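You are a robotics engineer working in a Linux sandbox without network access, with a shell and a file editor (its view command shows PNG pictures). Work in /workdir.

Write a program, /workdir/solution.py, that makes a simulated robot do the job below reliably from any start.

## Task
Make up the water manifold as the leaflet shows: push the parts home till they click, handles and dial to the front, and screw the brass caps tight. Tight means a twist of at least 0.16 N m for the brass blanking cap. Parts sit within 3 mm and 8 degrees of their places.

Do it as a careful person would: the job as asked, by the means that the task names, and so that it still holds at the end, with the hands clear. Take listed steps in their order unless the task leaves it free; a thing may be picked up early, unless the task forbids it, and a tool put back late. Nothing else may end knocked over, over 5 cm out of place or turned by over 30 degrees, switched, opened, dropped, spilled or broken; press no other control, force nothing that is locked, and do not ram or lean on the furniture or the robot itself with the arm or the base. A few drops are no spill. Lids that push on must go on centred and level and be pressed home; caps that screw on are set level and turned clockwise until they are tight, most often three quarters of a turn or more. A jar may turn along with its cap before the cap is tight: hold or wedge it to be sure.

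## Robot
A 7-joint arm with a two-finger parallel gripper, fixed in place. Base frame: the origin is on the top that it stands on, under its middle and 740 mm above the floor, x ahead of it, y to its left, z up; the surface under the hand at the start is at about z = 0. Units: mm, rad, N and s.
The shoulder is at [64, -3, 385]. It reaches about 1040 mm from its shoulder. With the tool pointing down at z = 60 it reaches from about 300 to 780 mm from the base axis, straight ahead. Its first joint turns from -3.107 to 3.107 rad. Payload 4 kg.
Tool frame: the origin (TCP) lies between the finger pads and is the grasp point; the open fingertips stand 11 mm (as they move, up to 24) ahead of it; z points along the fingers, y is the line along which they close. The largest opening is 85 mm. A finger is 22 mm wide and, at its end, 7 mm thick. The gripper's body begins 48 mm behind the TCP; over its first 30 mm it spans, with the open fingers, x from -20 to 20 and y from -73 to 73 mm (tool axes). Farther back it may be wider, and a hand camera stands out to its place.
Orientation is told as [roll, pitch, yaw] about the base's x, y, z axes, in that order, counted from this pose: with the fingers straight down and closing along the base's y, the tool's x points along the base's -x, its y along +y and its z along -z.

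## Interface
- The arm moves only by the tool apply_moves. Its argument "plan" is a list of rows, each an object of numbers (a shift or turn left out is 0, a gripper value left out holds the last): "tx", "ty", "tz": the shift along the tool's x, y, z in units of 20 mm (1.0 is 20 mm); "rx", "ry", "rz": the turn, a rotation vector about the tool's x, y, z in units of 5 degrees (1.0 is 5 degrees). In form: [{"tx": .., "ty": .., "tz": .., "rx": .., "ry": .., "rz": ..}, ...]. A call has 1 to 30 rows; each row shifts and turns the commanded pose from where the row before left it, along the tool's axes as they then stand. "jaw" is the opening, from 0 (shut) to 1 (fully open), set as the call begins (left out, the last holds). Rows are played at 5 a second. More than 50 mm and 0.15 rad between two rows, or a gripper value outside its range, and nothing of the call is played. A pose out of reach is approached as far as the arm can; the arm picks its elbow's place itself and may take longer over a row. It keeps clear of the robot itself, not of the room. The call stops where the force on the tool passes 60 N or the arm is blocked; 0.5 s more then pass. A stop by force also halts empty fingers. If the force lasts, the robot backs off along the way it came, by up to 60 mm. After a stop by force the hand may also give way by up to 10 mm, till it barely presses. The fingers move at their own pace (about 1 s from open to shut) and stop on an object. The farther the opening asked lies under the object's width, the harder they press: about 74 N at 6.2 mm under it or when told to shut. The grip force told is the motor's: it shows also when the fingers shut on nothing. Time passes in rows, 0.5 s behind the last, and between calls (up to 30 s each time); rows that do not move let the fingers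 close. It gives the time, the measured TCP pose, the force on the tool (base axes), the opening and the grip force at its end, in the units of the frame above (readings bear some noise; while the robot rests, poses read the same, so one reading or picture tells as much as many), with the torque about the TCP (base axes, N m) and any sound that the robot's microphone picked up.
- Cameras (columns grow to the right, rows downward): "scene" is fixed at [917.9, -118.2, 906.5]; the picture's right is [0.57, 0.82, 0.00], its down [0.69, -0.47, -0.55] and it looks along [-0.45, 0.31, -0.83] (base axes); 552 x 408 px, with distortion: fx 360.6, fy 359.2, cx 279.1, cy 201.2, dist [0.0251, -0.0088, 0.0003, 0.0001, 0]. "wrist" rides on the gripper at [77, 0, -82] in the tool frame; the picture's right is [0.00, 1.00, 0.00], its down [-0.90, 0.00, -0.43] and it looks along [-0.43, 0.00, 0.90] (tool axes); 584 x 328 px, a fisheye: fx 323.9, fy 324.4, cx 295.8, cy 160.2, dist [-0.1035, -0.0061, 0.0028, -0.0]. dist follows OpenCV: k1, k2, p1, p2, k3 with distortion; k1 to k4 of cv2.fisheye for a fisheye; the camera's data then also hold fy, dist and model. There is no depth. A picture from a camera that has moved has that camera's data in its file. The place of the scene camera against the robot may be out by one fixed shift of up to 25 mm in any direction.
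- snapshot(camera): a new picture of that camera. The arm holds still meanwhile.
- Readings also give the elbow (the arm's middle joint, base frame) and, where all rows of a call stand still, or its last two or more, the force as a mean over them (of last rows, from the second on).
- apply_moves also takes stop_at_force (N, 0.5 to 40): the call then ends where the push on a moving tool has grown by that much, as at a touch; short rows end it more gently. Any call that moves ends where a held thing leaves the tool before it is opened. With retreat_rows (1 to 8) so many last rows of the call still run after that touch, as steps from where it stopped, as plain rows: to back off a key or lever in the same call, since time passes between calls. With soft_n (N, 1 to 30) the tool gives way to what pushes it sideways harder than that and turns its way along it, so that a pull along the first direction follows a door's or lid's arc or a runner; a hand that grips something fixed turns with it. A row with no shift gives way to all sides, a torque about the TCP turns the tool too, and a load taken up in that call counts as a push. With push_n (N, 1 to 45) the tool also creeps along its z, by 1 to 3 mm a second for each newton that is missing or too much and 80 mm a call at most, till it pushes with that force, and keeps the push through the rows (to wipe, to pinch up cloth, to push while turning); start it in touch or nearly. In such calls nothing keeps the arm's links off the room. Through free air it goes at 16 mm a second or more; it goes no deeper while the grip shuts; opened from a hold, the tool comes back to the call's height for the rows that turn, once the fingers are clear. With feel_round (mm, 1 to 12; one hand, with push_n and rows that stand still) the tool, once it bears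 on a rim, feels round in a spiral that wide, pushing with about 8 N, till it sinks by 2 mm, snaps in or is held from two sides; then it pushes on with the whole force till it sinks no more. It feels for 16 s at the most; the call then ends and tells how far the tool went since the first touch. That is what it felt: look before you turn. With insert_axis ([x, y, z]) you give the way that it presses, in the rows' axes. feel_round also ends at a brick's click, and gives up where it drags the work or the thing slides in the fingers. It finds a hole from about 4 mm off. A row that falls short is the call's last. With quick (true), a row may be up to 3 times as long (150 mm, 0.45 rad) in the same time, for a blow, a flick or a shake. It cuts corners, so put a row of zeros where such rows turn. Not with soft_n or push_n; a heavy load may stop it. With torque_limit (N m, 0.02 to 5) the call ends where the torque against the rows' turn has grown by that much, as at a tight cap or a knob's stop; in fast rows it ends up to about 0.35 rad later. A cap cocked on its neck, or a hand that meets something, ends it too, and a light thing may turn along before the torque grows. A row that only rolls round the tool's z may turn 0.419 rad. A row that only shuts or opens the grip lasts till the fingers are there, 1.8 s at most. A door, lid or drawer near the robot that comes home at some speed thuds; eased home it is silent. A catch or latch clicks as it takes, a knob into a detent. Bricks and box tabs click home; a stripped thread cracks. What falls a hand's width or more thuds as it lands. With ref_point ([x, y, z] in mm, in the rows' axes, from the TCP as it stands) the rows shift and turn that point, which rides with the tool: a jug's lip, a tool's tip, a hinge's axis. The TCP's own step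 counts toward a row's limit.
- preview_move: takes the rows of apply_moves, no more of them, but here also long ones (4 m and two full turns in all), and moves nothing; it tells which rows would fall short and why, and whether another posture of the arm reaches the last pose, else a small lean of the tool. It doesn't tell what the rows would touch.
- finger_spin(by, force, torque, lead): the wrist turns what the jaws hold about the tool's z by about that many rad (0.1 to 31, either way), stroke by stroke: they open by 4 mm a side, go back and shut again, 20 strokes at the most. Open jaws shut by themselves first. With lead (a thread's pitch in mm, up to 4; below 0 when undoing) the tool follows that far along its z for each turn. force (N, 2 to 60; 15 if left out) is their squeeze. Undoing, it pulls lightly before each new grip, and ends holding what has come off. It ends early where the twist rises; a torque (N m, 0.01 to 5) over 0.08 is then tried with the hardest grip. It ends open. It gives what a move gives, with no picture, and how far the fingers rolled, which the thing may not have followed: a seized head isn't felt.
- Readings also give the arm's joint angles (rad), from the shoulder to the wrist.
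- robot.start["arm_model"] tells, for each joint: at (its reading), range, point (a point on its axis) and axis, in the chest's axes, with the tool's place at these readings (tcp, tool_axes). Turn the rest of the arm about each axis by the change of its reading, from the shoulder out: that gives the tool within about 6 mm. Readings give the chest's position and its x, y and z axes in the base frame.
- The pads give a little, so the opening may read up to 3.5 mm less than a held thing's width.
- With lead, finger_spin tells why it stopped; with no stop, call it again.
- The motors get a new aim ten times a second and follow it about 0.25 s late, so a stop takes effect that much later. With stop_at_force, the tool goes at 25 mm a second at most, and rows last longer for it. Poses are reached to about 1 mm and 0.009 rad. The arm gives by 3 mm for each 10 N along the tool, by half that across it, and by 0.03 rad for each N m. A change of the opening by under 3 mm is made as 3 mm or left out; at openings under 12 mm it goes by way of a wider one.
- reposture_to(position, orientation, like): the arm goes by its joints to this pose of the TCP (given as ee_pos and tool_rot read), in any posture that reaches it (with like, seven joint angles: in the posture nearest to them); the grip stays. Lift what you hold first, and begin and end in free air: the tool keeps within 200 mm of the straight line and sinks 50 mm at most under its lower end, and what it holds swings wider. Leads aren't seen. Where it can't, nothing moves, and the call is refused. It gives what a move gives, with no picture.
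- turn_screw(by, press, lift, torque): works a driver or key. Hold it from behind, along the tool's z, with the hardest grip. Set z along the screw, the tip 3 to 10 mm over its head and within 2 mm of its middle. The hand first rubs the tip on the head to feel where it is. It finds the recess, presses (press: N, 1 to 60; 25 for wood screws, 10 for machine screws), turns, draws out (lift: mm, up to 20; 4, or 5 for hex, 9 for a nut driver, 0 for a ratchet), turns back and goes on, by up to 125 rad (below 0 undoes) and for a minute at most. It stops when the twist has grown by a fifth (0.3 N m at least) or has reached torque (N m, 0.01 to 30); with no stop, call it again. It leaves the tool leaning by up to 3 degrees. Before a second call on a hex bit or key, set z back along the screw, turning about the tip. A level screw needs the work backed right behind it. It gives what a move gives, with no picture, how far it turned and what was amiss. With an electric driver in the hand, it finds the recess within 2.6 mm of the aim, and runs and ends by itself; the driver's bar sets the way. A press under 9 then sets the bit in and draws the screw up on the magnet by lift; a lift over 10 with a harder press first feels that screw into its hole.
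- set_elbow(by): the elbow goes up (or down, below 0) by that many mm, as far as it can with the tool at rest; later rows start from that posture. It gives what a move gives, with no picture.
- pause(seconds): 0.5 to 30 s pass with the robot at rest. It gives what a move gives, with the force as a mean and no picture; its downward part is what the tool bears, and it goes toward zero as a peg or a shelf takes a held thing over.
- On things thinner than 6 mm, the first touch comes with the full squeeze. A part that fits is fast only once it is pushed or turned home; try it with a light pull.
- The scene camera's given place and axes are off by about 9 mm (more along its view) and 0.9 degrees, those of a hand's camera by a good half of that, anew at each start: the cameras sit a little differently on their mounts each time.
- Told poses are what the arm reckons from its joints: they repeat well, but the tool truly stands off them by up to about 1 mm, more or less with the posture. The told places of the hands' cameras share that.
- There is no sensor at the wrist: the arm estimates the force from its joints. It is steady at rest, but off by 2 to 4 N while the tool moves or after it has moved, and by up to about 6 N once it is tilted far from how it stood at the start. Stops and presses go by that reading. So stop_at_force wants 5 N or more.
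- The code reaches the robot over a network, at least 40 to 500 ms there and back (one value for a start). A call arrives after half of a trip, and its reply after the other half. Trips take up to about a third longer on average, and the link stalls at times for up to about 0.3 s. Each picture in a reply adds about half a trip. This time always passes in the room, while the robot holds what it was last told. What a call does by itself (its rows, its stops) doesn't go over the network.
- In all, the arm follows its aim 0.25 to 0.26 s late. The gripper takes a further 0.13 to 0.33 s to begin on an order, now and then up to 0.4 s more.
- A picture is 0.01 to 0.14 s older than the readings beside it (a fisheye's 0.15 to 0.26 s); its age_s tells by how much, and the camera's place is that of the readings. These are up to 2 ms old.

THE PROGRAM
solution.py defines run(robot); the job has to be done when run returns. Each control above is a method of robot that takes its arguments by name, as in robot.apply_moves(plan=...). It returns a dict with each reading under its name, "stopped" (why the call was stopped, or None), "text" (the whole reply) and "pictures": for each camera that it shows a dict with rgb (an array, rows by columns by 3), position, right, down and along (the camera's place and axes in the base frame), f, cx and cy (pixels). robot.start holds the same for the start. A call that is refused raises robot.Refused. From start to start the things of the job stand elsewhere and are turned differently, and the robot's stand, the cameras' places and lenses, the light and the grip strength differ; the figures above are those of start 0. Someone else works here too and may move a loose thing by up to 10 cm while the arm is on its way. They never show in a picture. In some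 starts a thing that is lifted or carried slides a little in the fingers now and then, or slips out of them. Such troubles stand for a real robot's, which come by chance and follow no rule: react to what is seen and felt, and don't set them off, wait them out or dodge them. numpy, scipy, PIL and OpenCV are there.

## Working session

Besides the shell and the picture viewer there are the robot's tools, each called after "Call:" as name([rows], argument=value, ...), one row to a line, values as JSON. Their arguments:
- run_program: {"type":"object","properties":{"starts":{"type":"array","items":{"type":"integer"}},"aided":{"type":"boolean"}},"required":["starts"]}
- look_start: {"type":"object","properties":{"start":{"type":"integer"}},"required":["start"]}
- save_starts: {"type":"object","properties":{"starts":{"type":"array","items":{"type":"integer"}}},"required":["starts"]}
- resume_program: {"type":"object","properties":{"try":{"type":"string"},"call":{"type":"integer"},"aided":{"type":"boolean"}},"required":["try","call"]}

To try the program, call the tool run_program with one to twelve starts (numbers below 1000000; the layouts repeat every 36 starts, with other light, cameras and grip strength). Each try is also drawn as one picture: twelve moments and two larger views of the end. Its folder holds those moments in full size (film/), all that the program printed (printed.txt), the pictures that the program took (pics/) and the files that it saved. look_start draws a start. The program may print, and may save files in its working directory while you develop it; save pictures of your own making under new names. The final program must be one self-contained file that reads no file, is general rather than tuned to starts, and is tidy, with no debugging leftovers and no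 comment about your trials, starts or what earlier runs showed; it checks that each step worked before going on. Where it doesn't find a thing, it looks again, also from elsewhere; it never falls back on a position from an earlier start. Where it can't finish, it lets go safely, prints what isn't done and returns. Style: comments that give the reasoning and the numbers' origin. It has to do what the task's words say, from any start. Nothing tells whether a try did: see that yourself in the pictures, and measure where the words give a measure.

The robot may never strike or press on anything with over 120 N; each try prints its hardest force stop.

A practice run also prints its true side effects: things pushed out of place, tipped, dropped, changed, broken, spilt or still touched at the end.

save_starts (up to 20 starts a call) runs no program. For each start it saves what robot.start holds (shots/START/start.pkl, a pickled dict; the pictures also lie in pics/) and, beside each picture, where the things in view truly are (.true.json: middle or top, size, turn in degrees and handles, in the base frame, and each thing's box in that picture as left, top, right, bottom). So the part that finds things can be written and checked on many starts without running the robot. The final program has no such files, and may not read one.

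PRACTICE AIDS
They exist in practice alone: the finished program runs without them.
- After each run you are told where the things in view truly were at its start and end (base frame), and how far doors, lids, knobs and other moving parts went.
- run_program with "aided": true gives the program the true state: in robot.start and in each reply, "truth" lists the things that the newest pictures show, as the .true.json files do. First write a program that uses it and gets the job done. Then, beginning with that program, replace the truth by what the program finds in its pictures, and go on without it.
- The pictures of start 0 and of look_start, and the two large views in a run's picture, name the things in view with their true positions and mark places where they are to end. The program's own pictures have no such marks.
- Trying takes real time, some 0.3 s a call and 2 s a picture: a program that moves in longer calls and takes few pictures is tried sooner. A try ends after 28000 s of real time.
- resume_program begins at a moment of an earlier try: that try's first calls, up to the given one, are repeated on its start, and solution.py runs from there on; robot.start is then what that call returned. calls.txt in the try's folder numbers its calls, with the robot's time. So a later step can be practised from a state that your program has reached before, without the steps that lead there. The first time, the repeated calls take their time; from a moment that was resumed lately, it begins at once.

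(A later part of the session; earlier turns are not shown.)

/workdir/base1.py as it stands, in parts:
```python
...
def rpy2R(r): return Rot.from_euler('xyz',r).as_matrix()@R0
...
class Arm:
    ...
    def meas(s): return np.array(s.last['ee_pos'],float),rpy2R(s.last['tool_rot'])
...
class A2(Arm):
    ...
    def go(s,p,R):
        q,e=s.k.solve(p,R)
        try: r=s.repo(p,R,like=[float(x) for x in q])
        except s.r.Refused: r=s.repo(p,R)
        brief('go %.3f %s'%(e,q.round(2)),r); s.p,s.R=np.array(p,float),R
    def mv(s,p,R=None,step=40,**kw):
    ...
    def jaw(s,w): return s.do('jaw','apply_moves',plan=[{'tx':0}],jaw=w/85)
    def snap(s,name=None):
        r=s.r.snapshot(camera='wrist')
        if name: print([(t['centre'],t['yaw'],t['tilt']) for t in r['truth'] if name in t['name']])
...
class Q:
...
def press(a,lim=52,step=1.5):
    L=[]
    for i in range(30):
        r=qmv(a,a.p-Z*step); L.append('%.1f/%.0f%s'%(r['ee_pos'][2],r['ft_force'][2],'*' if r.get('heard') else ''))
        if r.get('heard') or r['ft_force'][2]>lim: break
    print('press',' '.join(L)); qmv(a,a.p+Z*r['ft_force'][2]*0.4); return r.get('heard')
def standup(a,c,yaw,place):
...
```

```bash
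cd /workdir && sed -n 170,200p runs/014_start36/calls.txt; ls runs/014_start36 runs/015_start36; head -30 runs/014_start36/printed.txt | cut -c1-250; cat runs/016*/printed.txt | cut -c1-900
cat base1.py > solution.py; cat >> solution.py <<'EOF'
def run(robot):
    a=A2(robot)
    def tr(x): return [(t['name'][:3],t['centre'],t['yaw'],t['tilt'],t['foot_top_z']) for t in robot.snapshot(camera='wrist')['truth'] if abs(t['centre'][0]-x)<20 and abs(t['centre'][1]-213)<20]
    print(robot.start['text'])
    a.p,a.R=a.meas()
    print(tr(387))
    with Q(): a.jaw(42)
    print(a.last['ee_pos'],a.last['ft_force'],a.last['torque'],tr(387))
    with Q(): a.jaw(30.5)
    print(a.last['ee_pos'],a.last['ft_force'],a.last['torque'],a.last['gripper_width'],a.last['grasp_force'],tr(387))
    for i in range(30):
        with Q(): r=a.mv(a.p-Z*2*0.2/6.283,a.R@Rot.from_rotvec([0,0,0.2]).as_matrix())
        print(i,r['ee_pos'],r['tool_rot'],r['ft_force'],r['torque'],r['gripper_width'],r['grasp_force'],r.get('heard'),tr(387) if i%3==2 or r.get('heard') else '')
EOF
```

```text
170 304.6 s apply_moves
171 305.8 s apply_moves
172 306.9 s apply_moves
173 308.0 s apply_moves
174 309.1 s apply_moves
175 310.2 s apply_moves
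176 311.3 s apply_moves
177 312.4 s apply_moves
178 313.5 s apply_moves
179 314.7 s apply_moves
180 315.8 s apply_moves
181 316.9 s apply_moves
182 318.0 s apply_moves
183 319.1 s apply_moves
184 319.6 s snapshot
185 321.9 s apply_moves
186 323.6 s apply_moves
187 334.2 s reposture_to
188 335.8 s apply_moves
189 337.7 s apply_moves
190 339.6 s apply_moves
191 342.5 s apply_moves
192 346.5 s apply_moves
193 349.7 s apply_moves
194 358.4 s reposture_to
195 359.7 s apply_moves
196 362.3 s apply_moves
197 362.7 s snapshot
198 364.4 s apply_moves
199 364.8 s snapshot
200 366.5 s apply_moves
runs/014_start36:
calls.txt
film
film.png
pics
printed.txt
solution.py

runs/015_start36:
calls.txt
film
film.png
pics
printed.txt
solution.py
[1.138, 0.485, 0.782, 1.969, -0.447, 0.864, 0.124]
go 0.000 [0.57 0.41 0.   1.94 0.   0.79 2.77] [386.8, 213.3, 239.9] 0.199 F [1.0, 0.8, -0.7] Tz 0.09 w 31.2 
[0.524, 0.41, -0.066, 1.944, 0.035, 0.785, 2.73]
mv [386.7 213.2 190. ] [386.7, 213.4, 190.1] 0.199 F [1.3, -0.7, 0.3] Tz 0.08 w 31.2 
mv [386.7 213.2 170. ] [387.1, 212.8, 179.9] 0.199 F [0.6, 0.4, 2.1] Tz 0.12 w 31.2 {'stopped': "stopped in row 8: the force on the tool changed by as much as was asked; the commanded pose now lies on the row's line, as far along as the tool got", 's
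[([387.0, 213.0, 161.0], 83.0, 0), ([715.0, 202.0, 9.0], -107.0, 0), ([736.0, 292.0, 9.0], -119.0, 0)]
turn [387.2, 212.9, 179.8] -0.145 F [-1.9, 0.0, 7.6] Tz 0.2 w 31.2 
    2.44 [('red', 123.0, 5.0), ('bra', 161.0, 64.0)]
turn [387.2, 213.0, 179.7] -0.494 F [-0.3, -2.0, 8.3] Tz 0.18 w 31.2 
    2.164 [('red', 123.0, 5.0), ('bra', 160.0, 44.0)]
turn [387.3, 213.0, 179.6] -0.841 F [-1.5, 0.5, 7.4] Tz 0.2 w 31.2 
    1.892 [('red', 123.0, 5.0), ('bra', 160.0, 24.0)]
turn [387.3, 213.5, 179.3] -1.192 F [-0.9, 1.1, 6.2] Tz 0.18 w 31.2 {'heard': 'pop'}
    1.614 [('red', 123.0, 1.0), ('bra', 160.0, 4.0)]
turn [387.6, 213.5, 179.2] -1.543 F [-0.4, 0.4, 6.7] Tz 0.21 w 31.2 
    1.337 [('red', 123.0, 0.0), ('bra', 160.0, -16.0)]
turn [387.5, 213.4, 179.1] -1.89 F [0.8, -0.7, 9.6] Tz 0.09 w 31.2 
    1.061 [('red', 123.0, -3.0), ('bra', 160.0, -36.0)]
turn [387.7, 213.3, 179.0] -2.243 F [-1.4, 0.0, 7.4] Tz 0.1 w 31.2 
    0.782 [('red', 123.0, -5.0), ('bra', 160.0, -56.0)]
turn [387.7, 213.3, 178.9] -2.587 F [-1.3, 1.7, 8.4] Tz 0.19 w 31.2 
    0.506 [('red', 123.0, -6.0), ('bra', 160.0, -76.0)]
turn [387.4, 213.3, 178.8] -2.941 F [1.3, -1.2, 8.8] Tz 0.19 w 31.2 
    0.216 [('red', 123.0, -9.0), ('bra', 160.0, -96.0)]
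turn [387.8, 213.0, 178.6] 2.995 F [-1.2, -0.1, 9.1] Tz 0.18 w 31.2 
    -0.065 [('red', 123.0, -10.0), ('bra', 160.0, -116.0)]
turn [387.5, 212.9, 178.5] 2.648 F [-0.8, 0.8, 6.5] Tz 0.16 w 31.2 
    -0.351 [('red', 123.0, -14.0), ('bra', 160.0, -136.0)]
turn [387.6, 212.7, 178.4] 2.299 F [0.6, 0.2, 7.7] Tz 0.19 w 31.2 
    -0.641 [('red', 123.0, -16.0), ('bra', 159.0, -156.0)]
[('lon', [453.0, 213.0, 97.0], 0.0, 0), ('gre', [454.0, 206.0, 153.0], 7.0, 0)]
twist -3.040/0.31 -3.040/0.33 -3.040/0.60 -3.040/0.64 -3.040/0.84 -3.040/0.95 -3.040/1.19 -3.040/1.49 -3.040/1.53 -3.044/1.71 -3.044/1.74 -3.046/1.83 -3.052/1.91 -3.054/1.86 -3.058/1.98 -3.063/1.98 -3.070/1.78 -3.082/1.91 -3.082/1.87 -3.089/1.92 -3.089/1.90 -3.096/1.98 -3.101/1.98 -3.107/1.98 -3.112/1.98 -3.116/2.03 -3.121/2.00 -3.124/2.04 -3.128/2.03 -3.138/1.80
[('lon', [453.0, 213.0, 97.0], 0.0, 0), ('gre', [454.0, 206.0, 153.0], 7.0, 0)]
twist 3.127/1.86 3.068/0.11*pop
[('lon', [453.0, 213.0, 97.0], 0.0, 0), ('gre', [453.0, 207.0, 153.0], 3.0, 1)]
pull 170.1/-5.0*snap
[('lon', [453.0, 213.0, 97.0], 0.0, 0), ('gre', [453.0, 206.0, 153.0], 3.0, 0)]
pull 114.9/-2.6 114.9/-5.6 114.9/-9.0 114.9/-11.7 114.9/-13.8 114.9/-15.7 114.9/-17.7 114.9/-19.4 114.9/-21.3 114.9/-23.1 114.9/-25.2 114.9/-27.4 114.9/-29.4 133.8/-0.5*pop
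side 212.8/1.1 213.1/-2.6 213.1/-2.6 213.1/-2.5 213.1/-2.9 213.2/-5.4 213.2/-5.4 213.3/-7.2 213.3/-8.1 213.3/-7.9 213.3/-9.5 213.3/-9.6 213.3/-10.4 213.4/-12.0
[('lon', [321.0, 213.0, 97.0], 0.0, 0)]
```

Call:
resume_program(try="runs/014_start36", call=196, aided=true)

```text
start 36: the program ran to its end; ended at 416 s after 46 calls; force stops 0; side effects: wm cap0 is still touched; picture: runs/017_start36/film.png
truly, at the start (base frame, mm): long copper pipe middle [80.0, 298.0, 54.0], turned 0.0 degrees; short copper pipe middle [224.0, 298.0, 39.0], turned 0.0 degrees; long copper pipe middle [128.0, 298.0, 54.0], turned 0.0 degrees; short copper pipe middle [176.0, 298.0, 39.0], turned 0.0 degrees; blue service valve middle [865.0, 140.0, 14.0], turned 128.0 degrees; red service valve middle [595.0, 397.0, 14.0], turned 78.0 degrees; green service valve middle [640.0, 94.0, 14.0], turned 176.0 degrees; brass blanking cap middle [621.0, 214.0, 9.0], turned 72.0 degrees; brass blanking cap middle [715.0, 202.0, 9.0], turned -107.0 degrees; brass blanking cap middle [736.0, 292.0, 9.0], turned -119.0 degrees; straight coupler middle [315.0, 359.0, 13.0], turned 130.0 degrees; test gauge middle [179.0, 182.0, 12.0], turned -95.0 degrees; manifold leaflet middle [322.0, 519.0, 133.0], turned -7.0 degrees
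truly, at the end (base frame, mm): long copper pipe middle [453.0, 213.0, 97.0], turned 0.0 degrees; short copper pipe middle [387.0, 213.0, 82.0], turned 0.0 degrees; long copper pipe middle [321.0, 213.0, 97.0], turned 0.0 degrees; short copper pipe middle [519.0, 213.0, 82.0], turned 1.0 degrees; blue service valve middle [865.0, 140.0, 14.0], turned 128.0 degrees; red service valve middle [385.0, 207.0, 125.0], turned -18.0 degrees; green service valve middle [454.0, 206.0, 153.0], turned 7.0 degrees; brass blanking cap middle [387.0, 214.0, 161.0], turned 116.0 degrees; brass blanking cap middle [715.0, 202.0, 9.0], turned -107.0 degrees; brass blanking cap middle [736.0, 292.0, 9.0], turned -119.0 degrees; straight coupler middle [315.0, 359.0, 13.0], turned 130.0 degrees; test gauge middle [179.0, 182.0, 12.0], turned -95.0 degrees; manifold leaflet middle [318.0, 545.0, 133.0], turned -1.0 degrees
-0.7, 0.4] [-0.26, -0.16, 0.2] 32.0 16.6 None 
14 [387.7, 212.7, 179.3] [0.002, 0.002, -2.8] [2.6, -1.5, 0.0] [-0.17, -0.14, 0.18] 32.0 16.9 None [('red', [388.0, 206.0, 123.0], 5.0, 0, [89.0, 157.0]), ('bra', [387.0, 213.0, 160.0], -72.0, 0, [151.0, 169.0])]
15 [387.8, 212.6, 179.2] [-0.002, 0.004, -2.998] [1.1, -1.9, -0.5] [-0.13, -0.2, 0.11] 32.0 16.7 None 
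16 [387.8, 212.5, 179.2] [-0.003, 0.004, 3.082] [1.8, -0.9, 0.1] [-0.2, 0.0, 0.17] 32.0 16.6 None 
17 [387.8, 212.5, 179.1] [0.0, 0.001, 2.878] [2.2, -0.4, 0.5] [-0.25, 0.06, 0.17] 32.0 16.9 None [('red', [388.0, 206.0, 123.0], 5.0, 0, [89.0, 157.0]), ('bra', [387.0, 213.0, 160.0], -107.0, 0, [151.0, 169.0])]
18 [387.7, 212.4, 179.1] [-0.002, 0.005, 2.684] [1.1, -0.5, -0.6] [-0.25, -0.2, 0.12] 32.0 16.7 None 
19 [387.6, 212.3, 179.0] [-0.003, 0.003, 2.48] [0.5, -1.4, -1.2] [-0.27, -0.17, 0.31] 32.0 16.4 None 
20 [387.6, 212.2, 179.0] [-0.004, 0.0, 2.283] [0.8, -1.2, 0.2] [-0.16, -0.14, 0.35] 32.0 17.0 None [('red', [388.0, 206.0, 123.0], 5.0, 0, [89.0, 157.0]), ('bra', [387.0, 213.0, 160.0], -141.0, 0, [150.0, 169.0])]
21 [387.6, 212.3, 178.9] [-0.004, 0.0, 2.081] [2.1, -2.0, -0.2] [-0.21, -0.11, 0.38] 32.0 16.8 None 
22 [387.5, 212.3, 178.8] [-0.003, 0.004, 1.883] [2.4, 0.4, -0.5] [-0.49, 0.01, 0.26] 32.0 16.3 None 
23 [387.4, 212.3, 178.7] [-0.003, 0.002, 1.682] [1.3, -2.2, 0.9] [-0.17, -0.06, 0.29] 32.0 16.5 None [('red', [388.0, 206.0, 123.0], 5.0, 0, [89.0, 157.0]), ('bra', [387.0, 213.0, 159.0], -175.0, 0, [150.0, 168.0])]
24 [387.4, 212.3, 178.7] [-0.003, 0.002, 1.482] [0.8, -3.2, 1.3] [0.0, -0.06, 0.25] 32.0 16.5 None 
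25 [387.2, 212.4, 178.7] [-0.003, 0.0, 1.283] [0.5, -2.6, 1.0] [0.0, -0.15, 0.19] 32.0 16.9 None 
26 [387.2, 212.4, 178.7] [-0.003, 0.0, 1.082] [0.4, -3.7, 2.1] [0.06, -0.14, 0.21] 32.0 16.5 None [('red', [388.0, 206.0, 123.0], 5.0, 0, [89.0, 157.0]), ('bra', [387.0, 213.0, 159.0], 150.0, 0, [150.0, 168.0])]
27 [386.6, 213.4, 178.8] [-0.007, 0.001, 0.88] [-0.4, -0.7, 0.2] [-0.22, -0.24, 0.18] 32.0 17.2 pop [('red', [387.0, 207.0, 125.0], 5.0, 1, [91.0, 159.0]), ('bra', [386.0, 214.0, 161.0], 139.0, 1, [152.0, 170.0])]
28 [386.9, 213.1, 179.4] [-0.004, 0.0, 0.688] [0.3, 1.0, 0.4] [-0.2, 0.07, 0.09] 32.0 17.2 None 
29 [387.0, 213.1, 179.8] [-0.004, 0.0, 0.485] [-0.5, 0.3, -1.4] [0.03, -0.01, 0.18] 32.0 16.5 None [('sho', [387.0, 213.0, 82.0], 0.0, 0, [49.0, 115.0]), ('red', [385.0, 207.0, 125.0], -18.0, 0, [91.0, 159.0]), ('bra', [387.0, 213.0, 161.0], 116.0, 0, [152.0, 170.0])]
```

```bash
cd /workdir && cat runs/017_start36/printed.txt | cut -c1-260 | head -30
```

```text
t: 362.3
ee_pos: [387.2, 212.8, 180.0]
tool_rot: [0.002, -0.001, 0.199]
ft_force: [0.6, 0.4, 2.1]
torque: [-0.09, 0.15, 0.12]
gripper_width: 31.2
grasp_force: 58.3
joint angles: [0.52, 0.531, -0.072, 2.011, 0.061, 0.602, 2.707]
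elbow: [247.0, 100.9, 748.1]
joints allow a turn about the tool's z of: [6.283, -1.396]
chest position: [0.1, -0.0, 384.8]
chest axes: [[1.0, 0.0, 0.0], [0.0, 1.0, 0.0], [0.0, 0.0, 1.0]]
stopped in row 8: the force on the tool changed by as much as was asked; the commanded pose now lies on the row's line, as far along as the tool got
[('red', [388.0, 206.0, 123.0], 5.0, 0, [89.0, 157.0]), ('bra', [387.0, 213.0, 161.0], 83.0, 0, [152.0, 170.0])]
[386.9, 213.1, 179.9] [0.1, 0.2, 1.2] [0.01, 0.04, 0.13] [('sho', [387.0, 213.0, 82.0], 0.0, 0, [49.0, 115.0]), ('red', [388.0, 206.0, 123.0], 5.0, 0, [89.0, 157.0]), ('bra', [387.0, 213.0, 161.0], 83.0, 0, [152.0, 170.0])]
[387.0, 212.8, 179.9] [0.3, -1.0, 1.5] [-0.05, 0.02, 0.11] 31.2 1.2 [('red', [388.0, 206.0, 123.0], 5.0, 0, [89.0, 157.0]), ('bra', [387.0, 213.0, 161.0], 83.0, 0, [152.0, 170.0])]
0 [387.2, 213.0, 179.8] [-0.002, -0.004, 0.0] [2.0, -2.0, -0.4] [-0.2, -0.06, 0.11] 31.2 1.1 None 
1 [387.2, 213.0, 179.7] [0.0, -0.002, -0.201] [0.2, 0.3, 0.2] [-0.21, -0.13, 0.1] 31.6 1.3 None 
2 [387.1, 213.2, 179.6] [0.0, -0.002, -0.4] [1.2, -1.2, -0.1] [-0.17, -0.09, 0.18] 31.6 2.1 None [('red', [388.0, 206.0, 123.0], 5.0, 0, [89.0, 157.0]), ('bra', [387.0, 213.0, 161.0], 58.0, 0, [151.0, 170.0])]
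3 [386.9, 213.1, 179.6] [-0.002, -0.001, -0.6] [-0.1, 0.1, 0.7] [-0.11, -0.2, 0.22] 31.6 1.9 None 
4 [387.0, 213.2, 179.5] [-0.002, 0.0, -0.8] [0.4, 0.4, 1.1] [-0.08, -0.02, 0.11] 31.6 2.1 None 
5 [387.2, 213.2, 179.8] [0.0, 0.002, -1.0] [-1.4, 0.6, 0.7] [-0.07, -0.17, 0.22] 31.6 1.8 None [('red', [388.0, 206.0, 123.0], 5.0, 0, [89.0, 157.0]), ('bra', [387.0, 213.0, 160.0], 24.0, 0, [151.0, 169.0])]
6 [387.4, 213.2, 179.7] [-0.002, 0.004, -1.201] [0.4, 1.0, 2.3] [-0.14, 0.03, 0.12] 31.6 2.3 None 
7 [387.4, 213.1, 179.7] [0.0, 0.004, -1.401] [1.7, 3.6, 0.0] [-0.36, -0.12, 0.16] 31.6 2.5 None 
8 [387.4, 213.2, 179.7] [0.002, 0.0, -1.599] [0.8, 1.6, 0.3] [-0.28, -0.09, 0.2] 31.6 15.5 None [('red', [388.0, 206.0, 123.0], 5.0, 0, [89.0, 157.0]), ('bra', [387.0, 213.0, 160.0], -9.0, 0, [151.0, 169.0])]
9 [387.5, 213.0, 179.7] [0.002, 0.0, -1.799] [0.8, -1.4, 1.3] [-0.26, -0.15, 0.15] 32.0 17.1 None 
10 [387.6, 213.0, 179.6] [0.0, -0.002, -2.006] [2.1, -1.6, 1.5] [-0.25, -0.03, 0.21] 32.0 17.3 None 
11 [387.7, 212.9, 179.6] [0.0, 0.0, -2.201] [2.5, -0.5, 1.5] [-0.18, 0.16, 0.2] 32.0 16.9 None [('red', [388.0, 206.0, 123.0], 5.0, 0, [89.0, 157.0]), ('bra', [387.0, 213.0, 160.0], -38.0, 0, [151.0, 169.0])]
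12 [387.7, 212.8, 179.5] [-0.004, 0.002, -2.396] [4.1, 0.6, 0.7] [-0.28, 0.11, 0.1] 32.0 17.1 None 
13 [387.7, 212.8, 179.4] [0.002, 0.002, -2.604] [1.8, -0.7, 0.4] [-0.26, -0.16, 0.2] 32.0 16.6 None 
```

```bash
cd /workdir && cat base1.py > solution.py; cat >> solution.py <<'EOF'
def run(robot):
    a=A2(robot)
    def tr(x): return [(t['name'][:3],t['centre'],t['yaw'],t['tilt']) for t in robot.snapshot(camera='wrist')['truth'] if abs(t['centre'][0]-x)<20 and abs(t['centre'][1]-213)<20 and t['name'][0]!='s']
    a.p,a.R=a.meas()
    for i in range(3):
        r=robot.pause(seconds=25); print(r['t'],r.get('heard'),r['ft_force'])
    with Q(): a.jaw(42); a.jaw(29.5)
    for i in range(34):
        with Q(): r=a.mv(a.p-Z*2*0.2/6.283,a.R@Rot.from_rotvec([0,0,0.2 if i<22 else 0.1]).as_matrix())
        print(i,r['ee_pos'][2],r['tool_rot'][2],r['ft_force'],r['torque'],r['grasp_force'],r.get('heard'),tr(387) if i>18 and i%3==2 or r.get('heard') else '')
        if r.get('heard'): break
EOF
```

```text
(no output)
```

Call:
resume_program(try="runs/014_start36", call=196, aided=true)

```text
start 36: the program ran to its end; ended at 490 s after 44 calls; force stops 0; side effects: wm cap0 is still touched; picture: runs/018_start36/film.png
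truly, at the start (base frame, mm): long copper pipe middle [80.0, 298.0, 54.0], turned 0.0 degrees; short copper pipe middle [224.0, 298.0, 39.0], turned 0.0 degrees; long copper pipe middle [128.0, 298.0, 54.0], turned 0.0 degrees; short copper pipe middle [176.0, 298.0, 39.0], turned 0.0 degrees; blue service valve middle [865.0, 140.0, 14.0], turned 128.0 degrees; red service valve middle [595.0, 397.0, 14.0], turned 78.0 degrees; green service valve middle [640.0, 94.0, 14.0], turned 176.0 degrees; brass blanking cap middle [621.0, 214.0, 9.0], turned 72.0 degrees; brass blanking cap middle [715.0, 202.0, 9.0], turned -107.0 degrees; brass blanking cap middle [736.0, 292.0, 9.0], turned -119.0 degrees; straight coupler middle [315.0, 359.0, 13.0], turned 130.0 degrees; test gauge middle [179.0, 182.0, 12.0], turned -95.0 degrees; manifold leaflet middle [322.0, 519.0, 133.0], turned -7.0 degrees
truly, at the end (base frame, mm): long copper pipe middle [453.0, 213.0, 97.0], turned 0.0 degrees; long copper pipe middle [321.0, 213.0, 97.0], turned 0.0 degrees; short copper pipe middle [519.0, 213.0, 82.0], turned 1.0 degrees; blue service valve middle [865.0, 140.0, 14.0], turned 128.0 degrees; red service valve middle [392.0, 209.0, 123.0], turned 46.0 degrees; green service valve middle [454.0, 206.0, 153.0], turned 7.0 degrees; brass blanking cap middle [387.0, 214.0, 161.0], turned 124.0 degrees; brass blanking cap middle [715.0, 202.0, 9.0], turned -107.0 degrees; brass blanking cap middle [736.0, 292.0, 9.0], turned -119.0 degrees; straight coupler middle [315.0, 359.0, 13.0], turned 130.0 degrees; test gauge middle [179.0, 182.0, 12.0], turned -95.0 degrees; manifold leaflet middle [318.0, 545.0, 133.0], turned -1.0 degrees
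None 
1 179.9 -0.199 [-0.1, 1.6, 0.6] [-0.21, -0.06, 0.2] 17.0 None 
2 179.9 -0.403 [-0.5, 0.7, 0.4] [-0.05, -0.02, 0.22] 17.0 None 
3 179.8 -0.597 [-0.9, 1.8, 0.8] [-0.22, -0.11, 0.16] 17.0 None 
4 179.8 -0.798 [-0.3, 0.3, 0.0] [0.01, -0.01, 0.18] 16.9 None 
5 179.8 -0.998 [0.8, 1.1, 0.9] [-0.16, 0.09, 0.1] 16.8 None 
6 179.8 -1.199 [0.3, 1.6, -0.5] [-0.21, 0.03, 0.11] 16.1 None 
7 179.8 -1.402 [1.2, 1.6, 1.0] [-0.14, 0.05, 0.16] 16.0 None 
8 179.8 -1.602 [2.3, 3.0, 1.3] [-0.17, 0.06, 0.09] 16.2 None 
9 179.8 -1.798 [1.1, 3.4, 1.0] [-0.49, 0.17, 0.2] 15.9 None 
10 179.8 -2.002 [1.6, 0.6, 0.9] [-0.37, -0.16, 0.17] 15.7 None 
11 179.8 -2.201 [1.7, 1.2, 1.3] [-0.18, 0.07, 0.25] 16.3 None 
12 179.8 -2.402 [1.6, 1.7, 0.6] [-0.21, 0.07, 0.25] 15.4 None 
13 179.7 -2.601 [0.7, 0.6, 0.5] [-0.31, -0.01, 0.18] 16.6 None 
14 179.7 -2.799 [0.7, 0.8, 0.9] [-0.14, -0.06, 0.2] 16.3 None 
15 179.7 -2.999 [1.0, 0.7, 1.8] [-0.37, -0.15, 0.16] 16.7 None 
16 179.7 3.082 [0.8, 0.6, 1.6] [-0.34, 0.02, -0.01] 16.4 None 
17 179.7 2.878 [1.1, -1.6, 1.3] [-0.32, -0.11, -0.01] 16.3 None 
18 179.7 2.679 [1.9, 1.1, 1.1] [-0.25, 0.31, 0.09] 16.5 None 
19 179.7 2.479 [-0.7, 1.7, 1.5] [-0.29, -0.01, 0.01] 16.5 None 
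20 179.7 2.281 [-0.8, 1.4, 0.5] [-0.18, 0.01, 0.15] 16.4 None [('red', [392.0, 217.0, 123.0], 126.0, 1), ('bra', [386.0, 214.0, 161.0], -156.0, 1)]
21 179.7 2.082 [0.6, 1.9, 0.7] [-0.24, 0.14, 0.13] 16.5 None 
22 179.7 1.983 [0.8, 1.5, 0.7] [-0.22, 0.1, 0.16] 16.3 None 
23 179.7 1.883 [0.8, 1.2, 0.4] [-0.18, 0.12, 0.18] 16.0 None [('red', [394.0, 215.0, 123.0], 103.0, 1), ('bra', [387.0, 214.0, 161.0], -178.0, 1)]
24 179.7 1.786 [0.8, 1.2, -0.2] [-0.13, 0.08, 0.17] 16.1 None 
25 179.7 1.684 [0.8, 1.8, -0.1] [-0.26, 0.04, 0.15] 16.1 None 
26 179.7 1.58 [0.4, 1.2, 0.6] [-0.25, -0.02, 0.12] 16.2 None [('red', [394.0, 213.0, 123.0], 86.0, 1), ('bra', [387.0, 214.0, 161.0], 164.0, 1)]
27 179.7 1.48 [-1.0, 2.0, 0.7] [-0.25, -0.08, 0.13] 16.1 None 
28 179.7 1.384 [-1.1, 2.2, 2.2] [-0.25, -0.08, 0.04] 15.8 None 
29 179.7 1.284 [-1.9, 1.4, 4.4] [-0.2, -0.13, 0.13] 16.3 None [('red', [393.0, 211.0, 123.0], 69.0, 1), ('bra', [387.0, 214.0, 161.0], 147.0, 1)]
30 179.7 1.182 [-1.3, 0.8, 5.7] [-0.16, -0.3, 0.11] 16.7 None 
31 179.7 1.086 [-1.1, 1.9, 5.5] [-0.28, -0.1, 0.09] 16.2 None 
32 179.7 0.982 [0.4, 0.6, 3.6] [-0.12, 0.07, 0.27] 16.1 None [('red', [392.0, 209.0, 123.0], 52.0, 1), ('bra', [387.0, 214.0, 161.0], 130.0, 1)]
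33 179.7 0.883 [-0.3, 0.2, 4.2] [-0.05, 0.11, 0.25] 16.2 None
```

```bash
cd /workdir && cat runs/018_start36/printed.txt | cut -c1-260 | head -50
```

```text
388.2 pop [0.1, 0.6, 1.1]
414.1 None [0.1, 0.5, 1.0]
440.0 None [0.3, 0.5, 1.2]
0 179.9 0.004 [-0.9, 1.1, 1.6] [-0.11, -0.05, 0.25] 17.1 None 
1 179.9 -0.199 [-0.1, 1.6, 0.6] [-0.21, -0.06, 0.2] 17.0 None 
2 179.9 -0.403 [-0.5, 0.7, 0.4] [-0.05, -0.02, 0.22] 17.0 None 
3 179.8 -0.597 [-0.9, 1.8, 0.8] [-0.22, -0.11, 0.16] 17.0 None 
4 179.8 -0.798 [-0.3, 0.3, 0.0] [0.01, -0.01, 0.18] 16.9 None 
5 179.8 -0.998 [0.8, 1.1, 0.9] [-0.16, 0.09, 0.1] 16.8 None 
6 179.8 -1.199 [0.3, 1.6, -0.5] [-0.21, 0.03, 0.11] 16.1 None 
7 179.8 -1.402 [1.2, 1.6, 1.0] [-0.14, 0.05, 0.16] 16.0 None 
8 179.8 -1.602 [2.3, 3.0, 1.3] [-0.17, 0.06, 0.09] 16.2 None 
9 179.8 -1.798 [1.1, 3.4, 1.0] [-0.49, 0.17, 0.2] 15.9 None 
10 179.8 -2.002 [1.6, 0.6, 0.9] [-0.37, -0.16, 0.17] 15.7 None 
11 179.8 -2.201 [1.7, 1.2, 1.3] [-0.18, 0.07, 0.25] 16.3 None 
12 179.8 -2.402 [1.6, 1.7, 0.6] [-0.21, 0.07, 0.25] 15.4 None 
13 179.7 -2.601 [0.7, 0.6, 0.5] [-0.31, -0.01, 0.18] 16.6 None 
14 179.7 -2.799 [0.7, 0.8, 0.9] [-0.14, -0.06, 0.2] 16.3 None 
15 179.7 -2.999 [1.0, 0.7, 1.8] [-0.37, -0.15, 0.16] 16.7 None 
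16 179.7 3.082 [0.8, 0.6, 1.6] [-0.34, 0.02, -0.01] 16.4 None 
17 179.7 2.878 [1.1, -1.6, 1.3] [-0.32, -0.11, -0.01] 16.3 None 
18 179.7 2.679 [1.9, 1.1, 1.1] [-0.25, 0.31, 0.09] 16.5 None 
19 179.7 2.479 [-0.7, 1.7, 1.5] [-0.29, -0.01, 0.01] 16.5 None 
20 179.7 2.281 [-0.8, 1.4, 0.5] [-0.18, 0.01, 0.15] 16.4 None [('red', [392.0, 217.0, 123.0], 126.0, 1), ('bra', [386.0, 214.0, 161.0], -156.0, 1)]
21 179.7 2.082 [0.6, 1.9, 0.7] [-0.24, 0.14, 0.13] 16.5 None 
22 179.7 1.983 [0.8, 1.5, 0.7] [-0.22, 0.1, 0.16] 16.3 None 
23 179.7 1.883 [0.8, 1.2, 0.4] [-0.18, 0.12, 0.18] 16.0 None [('red', [394.0, 215.0, 123.0], 103.0, 1), ('bra', [387.0, 214.0, 161.0], -178.0, 1)]
24 179.7 1.786 [0.8, 1.2, -0.2] [-0.13, 0.08, 0.17] 16.1 None 
25 179.7 1.684 [0.8, 1.8, -0.1] [-0.26, 0.04, 0.15] 16.1 None 
26 179.7 1.58 [0.4, 1.2, 0.6] [-0.25, -0.02, 0.12] 16.2 None [('red', [394.0, 213.0, 123.0], 86.0, 1), ('bra', [387.0, 214.0, 161.0], 164.0, 1)]
27 179.7 1.48 [-1.0, 2.0, 0.7] [-0.25, -0.08, 0.13] 16.1 None 
28 179.7 1.384 [-1.1, 2.2, 2.2] [-0.25, -0.08, 0.04] 15.8 None 
29 179.7 1.284 [-1.9, 1.4, 4.4] [-0.2, -0.13, 0.13] 16.3 None [('red', [393.0, 211.0, 123.0], 69.0, 1), ('bra', [387.0, 214.0, 161.0], 147.0, 1)]
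30 179.7 1.182 [-1.3, 0.8, 5.7] [-0.16, -0.3, 0.11] 16.7 None 
31 179.7 1.086 [-1.1, 1.9, 5.5] [-0.28, -0.1, 0.09] 16.2 None 
32 179.7 0.982 [0.4, 0.6, 3.6] [-0.12, 0.07, 0.27] 16.1 None [('red', [392.0, 209.0, 123.0], 52.0, 1), ('bra', [387.0, 214.0, 161.0], 130.0, 1)]
33 179.7 0.883 [-0.3, 0.2, 4.2] [-0.05, 0.11, 0.25] 16.2 None 
```

```bash
cd /workdir && cat base1.py > solution.py; cat >> solution.py <<'EOF'
def run(robot):
    a=A2(robot)
    def tr(x): return [(t['name'][:3],t['centre'],t['yaw'],t['tilt']) for t in robot.snapshot(camera='wrist')['truth'] if abs(t['centre'][0]-x)<20 and abs(t['centre'][1]-213)<20 and t['name'][0]!='s']
    def wait(tag,n,dt):
        L=[]
        for i in range(n):
            r=robot.pause(seconds=dt)
            if r.get('heard'): L.append((r['t'],r['heard'],r['ft_force']))
        print(tag,r['t'],L,r['grasp_force'],tr(387))
    a.p,a.R=a.meas()
    with Q(): a.jaw(42)
    wait('open',12,5)
    with Q(): a.jaw(29.5)
    wait('light',12,5)
    with Q(): a.jaw(0)
    wait('hard',20,3)
EOF
```

```text
(no output)
```

Call:
resume_program(try="runs/014_start36", call=196, aided=true)

```text
start 36: the program ran to its end; ended at 590 s after 50 calls; force stops 0; side effects: wm cap0 is still touched; picture: runs/019_start36/film.png
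truly, at the start (base frame, mm): long copper pipe middle [80.0, 298.0, 54.0], turned 0.0 degrees; short copper pipe middle [224.0, 298.0, 39.0], turned 0.0 degrees; long copper pipe middle [128.0, 298.0, 54.0], turned 0.0 degrees; short copper pipe middle [176.0, 298.0, 39.0], turned 0.0 degrees; blue service valve middle [865.0, 140.0, 14.0], turned 128.0 degrees; red service valve middle [595.0, 397.0, 14.0], turned 78.0 degrees; green service valve middle [640.0, 94.0, 14.0], turned 176.0 degrees; brass blanking cap middle [621.0, 214.0, 9.0], turned 72.0 degrees; brass blanking cap middle [715.0, 202.0, 9.0], turned -107.0 degrees; brass blanking cap middle [736.0, 292.0, 9.0], turned -119.0 degrees; straight coupler middle [315.0, 359.0, 13.0], turned 130.0 degrees; test gauge middle [179.0, 182.0, 12.0], turned -95.0 degrees; manifold leaflet middle [322.0, 519.0, 133.0], turned -7.0 degrees
truly, at the end (base frame, mm): long copper pipe middle [321.0, 213.0, 97.0], turned 0.0 degrees; short copper pipe middle [519.0, 213.0, 82.0], turned 1.0 degrees; blue service valve middle [865.0, 140.0, 14.0], turned 128.0 degrees; red service valve middle [388.0, 206.0, 123.0], turned 5.0 degrees; green service valve middle [454.0, 206.0, 153.0], turned 7.0 degrees; brass blanking cap middle [387.0, 213.0, 161.0], turned 85.0 degrees; brass blanking cap middle [715.0, 202.0, 9.0], turned -107.0 degrees; brass blanking cap middle [736.0, 292.0, 9.0], turned -119.0 degrees; straight coupler middle [315.0, 359.0, 13.0], turned 130.0 degrees; test gauge middle [179.0, 182.0, 12.0], turned -95.0 degrees; manifold leaflet middle [318.0, 545.0, 133.0], turned -1.0 degrees
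open 435.0 [] 0.0 [('red', [388.0, 206.0, 123.0], 5.0, 0), ('bra', [387.0, 213.0, 161.0], 83.0, 0)]
light 508.3 [] 15.9 [('red', [388.0, 206.0, 123.0], 5.0, 0), ('bra', [387.0, 213.0, 161.0], 85.0, 0)]
hard 589.0 [] 54.7 [('red', [388.0, 206.0, 123.0], 5.0, 0), ('bra', [387.0, 213.0, 161.0], 85.0, 0)]
```

```bash
cd /workdir && cat base1.py > solution.py; cat >> solution.py <<'EOF'
def run(robot):
    a=A2(robot)
    def tr(x): return [(t['name'][:3],t['centre'],t['yaw'],t['tilt']) for t in robot.snapshot(camera='wrist')['truth'] if abs(t['centre'][0]-x)<20 and abs(t['centre'][1]-213)<20 and t['name'][0]!='s']
    for i in range(24):
        r=robot.apply_moves(plan=[{'tx':0}])
        print(r['t'],r['ee_pos'],r['ft_force'],r['torque'],r['gripper_width'],r['grasp_force'],r.get('heard'),r['stopped'],tr(387) if r.get('heard') else '')
EOF
```

```text
(no output)
```

Call:
resume_program(try="runs/014_start36", call=196, aided=true)

```text
start 36: the program ran to its end; ended at 390 s after 25 calls; force stops 0; side effects: wm cap0 is still touched; picture: runs/020_start36/film.png
truly, at the start (base frame, mm): long copper pipe middle [80.0, 298.0, 54.0], turned 0.0 degrees; short copper pipe middle [224.0, 298.0, 39.0], turned 0.0 degrees; long copper pipe middle [128.0, 298.0, 54.0], turned 0.0 degrees; short copper pipe middle [176.0, 298.0, 39.0], turned 0.0 degrees; blue service valve middle [865.0, 140.0, 14.0], turned 128.0 degrees; red service valve middle [595.0, 397.0, 14.0], turned 78.0 degrees; green service valve middle [640.0, 94.0, 14.0], turned 176.0 degrees; brass blanking cap middle [621.0, 214.0, 9.0], turned 72.0 degrees; brass blanking cap middle [715.0, 202.0, 9.0], turned -107.0 degrees; brass blanking cap middle [736.0, 292.0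, 9.0], turned -119.0 degrees; straight coupler middle [315.0, 359.0, 13.0], turned 130.0 degrees; test gauge middle [179.0, 182.0, 12.0], turned -95.0 degrees; manifold leaflet middle [322.0, 519.0, 133.0], turned -7.0 degrees
truly, at the end (base frame, mm): long copper pipe middle [321.0, 213.0, 97.0], turned 0.0 degrees; short copper pipe middle [519.0, 213.0, 82.0], turned 1.0 degrees; blue service valve middle [865.0, 140.0, 14.0], turned 128.0 degrees; red service valve middle [387.0, 207.0, 123.0], turned 5.0 degrees; green service valve middle [454.0, 206.0, 153.0], turned 7.0 degrees; brass blanking cap middle [386.0, 214.0, 161.0], turned 84.0 degrees; brass blanking cap middle [715.0, 202.0, 9.0], turned -107.0 degrees; brass blanking cap middle [736.0, 292.0, 9.0], turned -119.0 degrees; straight coupler middle [315.0, 359.0, 13.0], turned 130.0 degrees; test gauge middle [179.0, 182.0, 12.0], turned -95.0 degrees; manifold leaflet middle [318.0, 545.0, 133.0], turned -1.0 degrees
363.4 [387.2, 212.8, 180.0] [0.5, 0.7, 1.8] [-0.06, 0.15, 0.1] 31.2 57.8 None None 
364.5 [387.2, 212.8, 180.0] [0.5, 0.9, 1.7] [-0.09, 0.14, 0.1] 31.2 57.4 None None 
365.6 [387.2, 212.8, 180.0] [0.6, 0.7, 1.7] [-0.05, 0.15, 0.09] 31.2 57.7 None None 
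366.8 [387.2, 212.8, 180.0] [0.4, 0.7, 1.5] [-0.06, 0.11, 0.1] 31.2 58.4 None None 
367.9 [387.2, 212.8, 180.0] [0.5, 0.6, 1.8] [-0.01, 0.11, 0.08] 31.2 57.9 None None 
369.0 [387.2, 212.8, 180.0] [0.7, 0.5, 1.8] [0.01, 0.14, 0.07] 31.2 57.5 None None 
370.4 [386.5, 213.3, 179.9] [0.6, -0.6, 2.3] [-0.1, 0.01, 0.1] 31.2 57.9 pop None [('red', [387.0, 207.0, 123.0], 5.0, 1), ('bra', [386.0, 214.0, 161.0], 84.0, 1)]
372.1 [386.4, 213.4, 180.0] [0.2, 0.6, 1.1] [-0.06, 0.06, 0.09] 31.2 57.3 None None 
373.2 [386.4, 213.4, 180.0] [0.2, 0.6, 1.1] [-0.07, 0.06, 0.14] 31.2 57.7 None None 
374.3 [386.4, 213.4, 180.0] [0.1, 0.5, 1.1] [-0.03, 0.08, 0.11] 31.2 57.9 None None 
375.5 [386.4, 213.4, 180.0] [0.1, 0.6, 1.0] [-0.07, 0.06, 0.1] 31.2 57.4 None None 
376.6 [386.4, 213.4, 180.0] [0.1, 0.4, 1.1] [-0.03, 0.05, 0.1] 31.2 57.4 None None 
377.8 [386.4, 213.4, 180.0] [0.2, 0.5, 1.0] [-0.05, 0.06, 0.09] 31.2 57.8 None None 
378.9 [386.4, 213.4, 180.0] [0.1, 0.6, 1.1] [-0.05, 0.04, 0.12] 31.2 57.8 None None 
380.1 [386.4, 213.4, 180.0] [0.4, 0.6, 1.1] [-0.07, 0.07, 0.11] 31.2 57.8 None None 
381.2 [386.4, 213.4, 180.0] [0.1, 0.5, 1.0] [-0.05, 0.03, 0.1] 31.2 58.3 None None 
382.4 [386.4, 213.4, 180.0] [0.1, 0.6, 1.1] [-0.06, 0.04, 0.1] 31.2 57.8 None None 
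383.5 [386.4, 213.4, 180.0] [0.0, 0.6, 1.0] [-0.08, 0.01, 0.14] 31.2 57.5 None None 
384.6 [386.4, 213.4, 180.0] [0.1, 0.6, 1.1] [-0.08, 0.03, 0.1] 31.2 57.4 None None 
385.8 [386.4, 213.4, 180.0] [0.2, 0.5, 1.1] [-0.04, 0.05, 0.1] 31.2 57.8 None None 
386.9 [386.4, 213.4, 180.0] [0.1, 0.3, 1.2] [-0.02, 0.04, 0.09] 31.2 58.4 None None 
388.0 [386.4, 213.4, 180.0] [0.1, 0.5, 1.1] [-0.05, 0.06, 0.1] 31.2 58.1 None None 
389.1 [386.4, 213.4, 180.0] [0.1, 0.6, 1.0] [-0.06, 0.01, 0.11] 31.2 57.8 None None 
390.2 [386.4, 213.4, 180.0] [0.2, 0.4, 1.3] [-0.03, 0.04, 0.1] 31.2 57.7 None None
```

```bash
cd /workdir; tail -3 runs/019_start36/calls.txt; cat base1.py > solution.py; cat >> solution.py <<'EOF'
def run(robot):
    a=A2(robot)
    def tr(x): return [(t['name'][:3],t['centre'],t['yaw'],t['tilt']) for t in robot.snapshot(camera='wrist')['truth'] if abs(t['centre'][0]-x)<20 and abs(t['centre'][1]-213)<20 and t['name'][0]!='s']
    a.p,a.R=a.meas()
    tot=0
    def turn(d):
        nonlocal tot
        with Q(): r=a.mv(a.p-Z*2*d/6.283,a.R@Rot.from_rotvec([0,0,d]).as_matrix())
        tot+=d
        print(round(tot,2),r['ee_pos'][2],r['tool_rot'][2],r['ft_force'],r['torque'][2],r['joint angles'][6],r.get('heard'))
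        return r
    turn(2);turn(2)
    for i in range(34):
        r=turn(0.1 if i<10 else 0.07)
        if r.get('heard') or abs(r['torque'][2])>0.9 or r['joint angles'][6]<-2.95: break
    print(tr(387))
EOF
```

```text
244 585.1 s pause
245 589.0 s pause
246 589.4 s snapshot
```

Call:
resume_program(try="runs/019_start36", call=245, aided=true)

```text
start 36: the program ran to its end; ended at 637 s after 37 calls; force stops 0; side effects: wm cap0 is still touched; picture: runs/021_start36/film.png
truly, at the start (base frame, mm): long copper pipe middle [80.0, 298.0, 54.0], turned 0.0 degrees; short copper pipe middle [224.0, 298.0, 39.0], turned 0.0 degrees; long copper pipe middle [128.0, 298.0, 54.0], turned 0.0 degrees; short copper pipe middle [176.0, 298.0, 39.0], turned 0.0 degrees; blue service valve middle [865.0, 140.0, 14.0], turned 128.0 degrees; red service valve middle [595.0, 397.0, 14.0], turned 78.0 degrees; green service valve middle [640.0, 94.0, 14.0], turned 176.0 degrees; brass blanking cap middle [621.0, 214.0, 9.0], turned 72.0 degrees; brass blanking cap middle [715.0, 202.0, 9.0], turned -107.0 degrees; brass blanking cap middle [736.0, 292.0, 9.0], turned -119.0 degrees; straight coupler middle [315.0, 359.0, 13.0], turned 130.0 degrees; test gauge middle [179.0, 182.0, 12.0], turned -95.0 degrees; manifold leaflet middle [322.0, 519.0, 133.0], turned -7.0 degrees
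truly, at the end (base frame, mm): long copper pipe middle [453.0, 213.0, 97.0], turned 0.0 degrees; short copper pipe middle [387.0, 213.0, 82.0], turned 0.0 degrees; long copper pipe middle [321.0, 213.0, 97.0], turned 0.0 degrees; short copper pipe middle [519.0, 213.0, 82.0], turned 1.0 degrees; blue service valve middle [865.0, 140.0, 14.0], turned 128.0 degrees; red service valve middle [394.0, 214.0, 124.0], turned 97.0 degrees; green service valve middle [454.0, 206.0, 153.0], turned 7.0 degrees; brass blanking cap middle [387.0, 213.0, 161.0], turned 63.0 degrees; brass blanking cap middle [715.0, 202.0, 9.0], turned -107.0 degrees; brass blanking cap middle [736.0, 292.0, 9.0], turned -119.0 degrees; straight coupler middle [315.0, 359.0, 13.0], turned 130.0 degrees; test gauge middle [179.0, 182.0, 12.0], turned -95.0 degrees; manifold leaflet middle [318.0, 545.0, 133.0], turned -1.0 degrees
2 179.7 -1.801 [0.7, 2.2, 1.1] 0.15 1.178 pop
4 180.4 2.478 [-0.5, -1.3, 3.4] 0.1 -0.408 None
4.1 180.4 2.382 [0.0, -1.8, 2.9] 0.09 -0.49 None
4.2 180.4 2.283 [1.3, -1.7, 4.4] 0.1 -0.574 None
4.3 180.4 2.177 [-0.1, -1.9, 4.4] 0.05 -0.67 None
4.4 180.5 2.081 [0.8, -1.6, 1.3] 0.06 -0.75 None
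4.5 180.5 1.983 [0.7, -3.1, 1.6] 0.16 -0.834 None
4.6 180.4 1.882 [1.9, -3.5, 3.0] 0.11 -0.915 None
4.7 180.4 1.782 [1.4, -1.3, 0.6] 0.1 -1.005 None
4.8 180.5 1.682 [1.3, -1.5, 0.0] 0.19 -1.089 None
4.9 180.5 1.587 [0.7, -2.8, 1.4] 0.12 -1.178 None
5.0 180.5 1.484 [0.6, -2.5, 1.1] 0.07 -1.257 None
5.07 180.5 1.414 [1.9, -3.4, 1.9] 0.08 -1.319 None
5.14 180.5 1.342 [0.7, -1.8, 1.8] 0.05 -1.384 None
5.21 180.6 1.276 [0.1, 0.0, -0.7] 0.03 -1.447 None
5.28 180.6 1.206 [0.4, -1.8, 0.1] 0.0 -1.506 None
5.35 180.6 1.137 [-0.2, -0.5, 1.0] 0.06 -1.571 None
5.42 180.6 1.059 [-0.7, -0.7, 0.6] 0.1 -1.641 None
5.49 180.5 0.998 [-0.5, -0.4, 3.3] 0.12 -1.693 None
5.56 180.6 0.925 [-1.0, 0.7, 1.2] 0.11 -1.756 None
5.63 180.5 0.853 [-0.9, 0.2, 3.5] 0.14 -1.82 None
5.7 180.5 0.78 [-0.6, 0.8, 2.7] 0.14 -1.887 None
5.77 180.5 0.71 [0.5, 0.3, 2.8] 0.08 -1.951 None
5.84 180.5 0.648 [1.5, 0.3, 3.0] 0.05 -2.012 None
5.91 180.5 0.58 [0.3, 0.2, 3.6] 0.04 -2.072 None
5.98 180.5 0.503 [0.1, -1.3, 4.4] 0.07 -2.143 None
6.05 180.5 0.435 [-0.3, -0.2, 3.8] 0.13 -2.206 None
6.12 180.5 0.365 [-0.9, 0.3, 3.3] 0.13 -2.271 None
6.19 180.5 0.297 [-1.6, -0.4, 3.1] 0.09 -2.334 None
6.26 180.5 0.223 [-0.2, -0.4, 2.0] 0.07 -2.402 None
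6.33 180.5 0.157 [-0.4, -0.5, 0.5] 0.08 -2.461 None
6.4 180.5 0.085 [-0.4, -0.5, 0.4] 0.19 -2.524 None
6.47 180.5 0.014 [-0.8, 0.5, 0.1] 0.16 -2.592 None
6.54 180.5 -0.054 [-1.1, 1.1, 0.2] 0.17 -2.655 None
6.61 180.5 -0.124 [-0.7, 1.1, 2.1] 0.15 -2.721 None
6.68 180.5 -0.194 [-0.4, 0.7, -0.4] 0.15 -2.787 None
[('red', [394.0, 214.0, 124.0], 97.0, 0), ('bra', [387.0, 213.0, 161.0], 63.0, 0)]
```

```bash
cd /workdir && sed -n '/^def run/,$p' runs/013_start36/solution.py; sed -n '/^def run/,$p' runs/014_start36/solution.py; cat runs/013_start36/printed.txt | cut -c1-330 | head -40
```

```text
def run(robot):
    a=A2(robot)
    R=rpy2R([0,0,0])
    for (x,top),px,L in (((128,102),320.7,96),((224,72),386.7,66),((80,102),452.6,96),((176,72),518.6,66)):
        with Q():
            a.go([x,298,200],R); a.jaw(35); a.mv([x,298,top]); a.jaw(0); a.mv([x,298,215]); a.mv([px,260,215]); a.mv([px,213.2,215]); a.mv([px,213.2,72+L+5])
            a.mv([px,213.2,52+L],step=8,stop_at_force=10)
        if not press(a,30):
            with Q(): a.jaw(35); a.mv([px,213.2,49+L+40],R); a.jaw(0); a.mv([px,213.2,49+L+27])
            press(a)
        with Q(): a.jaw(35); a.mv([px,213.2,220],R)
    for c,yaw,px,top,nm in (((595,397),78,386.7,115,'red'),((640,94),176,452.6,145,'green')):
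        with Q():
            Rn=standup(a,c,yaw,(540,20))
            a.go([px,213.2-6.5,240],Rn); a.mv([px,213.2-6.5,top+52+4]); a.mv([px,213.2-6.5,top+52-18],step=5,stop_at_force=10)
        a.snap(nm); press(a); a.snap(nm)
        with Q(): a.jaw(60); a.mv([px,213.2,260])
def run(robot):
    a=A2(robot)
    R=rpy2R([0,0,np.pi/2])
    with Q():
        a.go([621,214,200],rpy2R([0,0,0])); a.jaw(50); a.mv([621,214,28.5]); a.jaw(0); a.mv([621,214,240])
        a.mv([386.7,213.2,240],rpy2R([0,0,-2.0])); a.mv([386.7,213.2,240],rpy2R([0,0,-2.9]))
    print(a.last['joint angles'])
    a.go([386.7,213.2,240],rpy2R([0,0,0.2])); print(a.last['joint angles'])
    a.mv([386.7,213.2,190]); a.mv([386.7,213.2,170],step=2,stop_at_force=6); a.snap('cap')
    def tr(r): return [(t['name'][:3],t['centre'][2],t['yaw']) for t in r['truth'] if t['centre'][2]>100 and t['centre'][0]<400 and t['centre'][1]<300]
    for i in range(16):
        r=a.do('turn','apply_moves',plan=[{'rz':2}]*2,push_n=8,torque_limit=0.5)
        print('   ',r['joint angles'][6],tr(robot.snapshot(camera='wrist')))
        if r['stopped'] or r['joint angles'][6]<-2.7: break
press 146.7/0 145.9/1 145.8/5 145.8/8 145.7/13 145.7/15 145.6/21 145.6/22 145.5/27 144.6/28*
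press 116.8/1 116.3/3 116.3/6 116.3/11 116.3/13 116.2/19 116.1/21 115.2/24*
press 147.0/2 146.8/6 146.8/9 146.7/11 146.7/15 146.6/17 146.6/21 146.4/23 145.6/25*
press 117.4/1 116.2/4 116.2/6 116.1/10 116.1/11 116.1/15 116.1/17 116.1/21 116.0/23 116.0/27 116.0/28 116.0/30
press 141.1/1 141.1/4 141.0/6 141.0/10 141.0/12 141.0/13 141.0/17 140.8/19 140.8/22 140.8/24 140.7/28 140.7/30 140.7/34 140.6/35 140.6/39 140.6/41 140.5/45 140.5/47 140.5/50 139.5/52*
[([388.0, 207.0, 131.0], 6.0, 0)]
press 148.1/1 146.9/1 144.9/1 144.1/2 142.3/2 142.2/6 142.2/8 142.1/12 142.1/14 142.0/17 141.9/21 141.1/22*
[([388.0, 206.0, 123.0], 5.0, 0)]
[([453.0, 207.0, 162.0], 7.0, 0)]
press 177.3/1 176.6/1 173.9/1 173.0/1 171.9/2 171.8/5 171.8/7 171.7/11 171.7/13 171.6/17 171.6/19 171.5/24 171.5/26 170.3/27*
[([454.0, 206.0, 153.0], 6.0, 0)]
```

```bash
cd /workdir && cat base1.py > solution.py; cat >> solution.py <<'EOF'
def run(robot):
    a=A2(robot)
    def tr(x): return [(t['name'][:3],t['centre'],t['yaw'],t['tilt']) for t in robot.snapshot(camera='wrist')['truth'] if abs(t['centre'][0]-x)<20 and abs(t['centre'][1]-213)<20 and t['name'][0]!='s']
    R=rpy2R([0,0,0])
    for (x,top),px,L in (((224,72),386.7,66),):
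        with Q():
            a.go([x,298,200],R); a.jaw(35); a.mv([x,298,top]); a.jaw(0); a.mv([x,298,215]); a.mv([px,260,215]); a.mv([px,213.2,215]); a.mv([px,213.2,72+L+5])
            a.mv([px,213.2,52+L],step=8,stop_at_force=10)
        if not press(a,30,3):
            with Q(): a.jaw(35); a.mv([px,213.2,49+L+40],R); a.jaw(0); a.mv([px,213.2,49+L+27])
            press(a,52,3)
        with Q(): a.jaw(35); a.mv([px,213.2,220],R)
    for c,yaw,px,top,nm in (((595,397),78,386.7,115,'red'),):
        with Q():
            Rn=standup(a,c,yaw,(540,20))
            a.go([px,213.2-6.5,240],Rn); a.mv([px,213.2-6.5,top+52+4]); a.mv([px,213.2-6.5,top+52-24],step=5,stop_at_force=10)
        press(a,52,3); a.snap(nm)
        with Q(): a.jaw(60); a.mv([px,213.2,260])
    with Q():
        a.go([621,214,200],rpy2R([0,0,0])); a.jaw(50); a.mv([621,214,28.5]); a.jaw(0); a.mv([621,214,240])
        a.mv([386.7,213.2,240],rpy2R([0,0,0.2]))
        a.mv([386.7,213.2,190]); a.mv([386.7,213.2,170],step=2,stop_at_force=6)
    print(tr(387))
    tot=0
    def turn(d):
        nonlocal tot
        with Q(): r=a.mv(a.p-Z*2*d/6.283,a.R@Rot.from_rotvec([0,0,d]).as_matrix())
        tot+=d
        print(round(tot,2),r['t'],r['ee_pos'][2],r['tool_rot'][2],r['ft_force'][2],r['torque'][2],r.get('heard'))
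        return r
    turn(2);turn(2)
    for i in range(34):
        r=turn(0.15)
        if r.get('heard') or abs(r['torque'][2])>0.8 or r['joint angles'][6]<-2.85: break
    print(tr(387))
EOF
```

```text
(no output)
```

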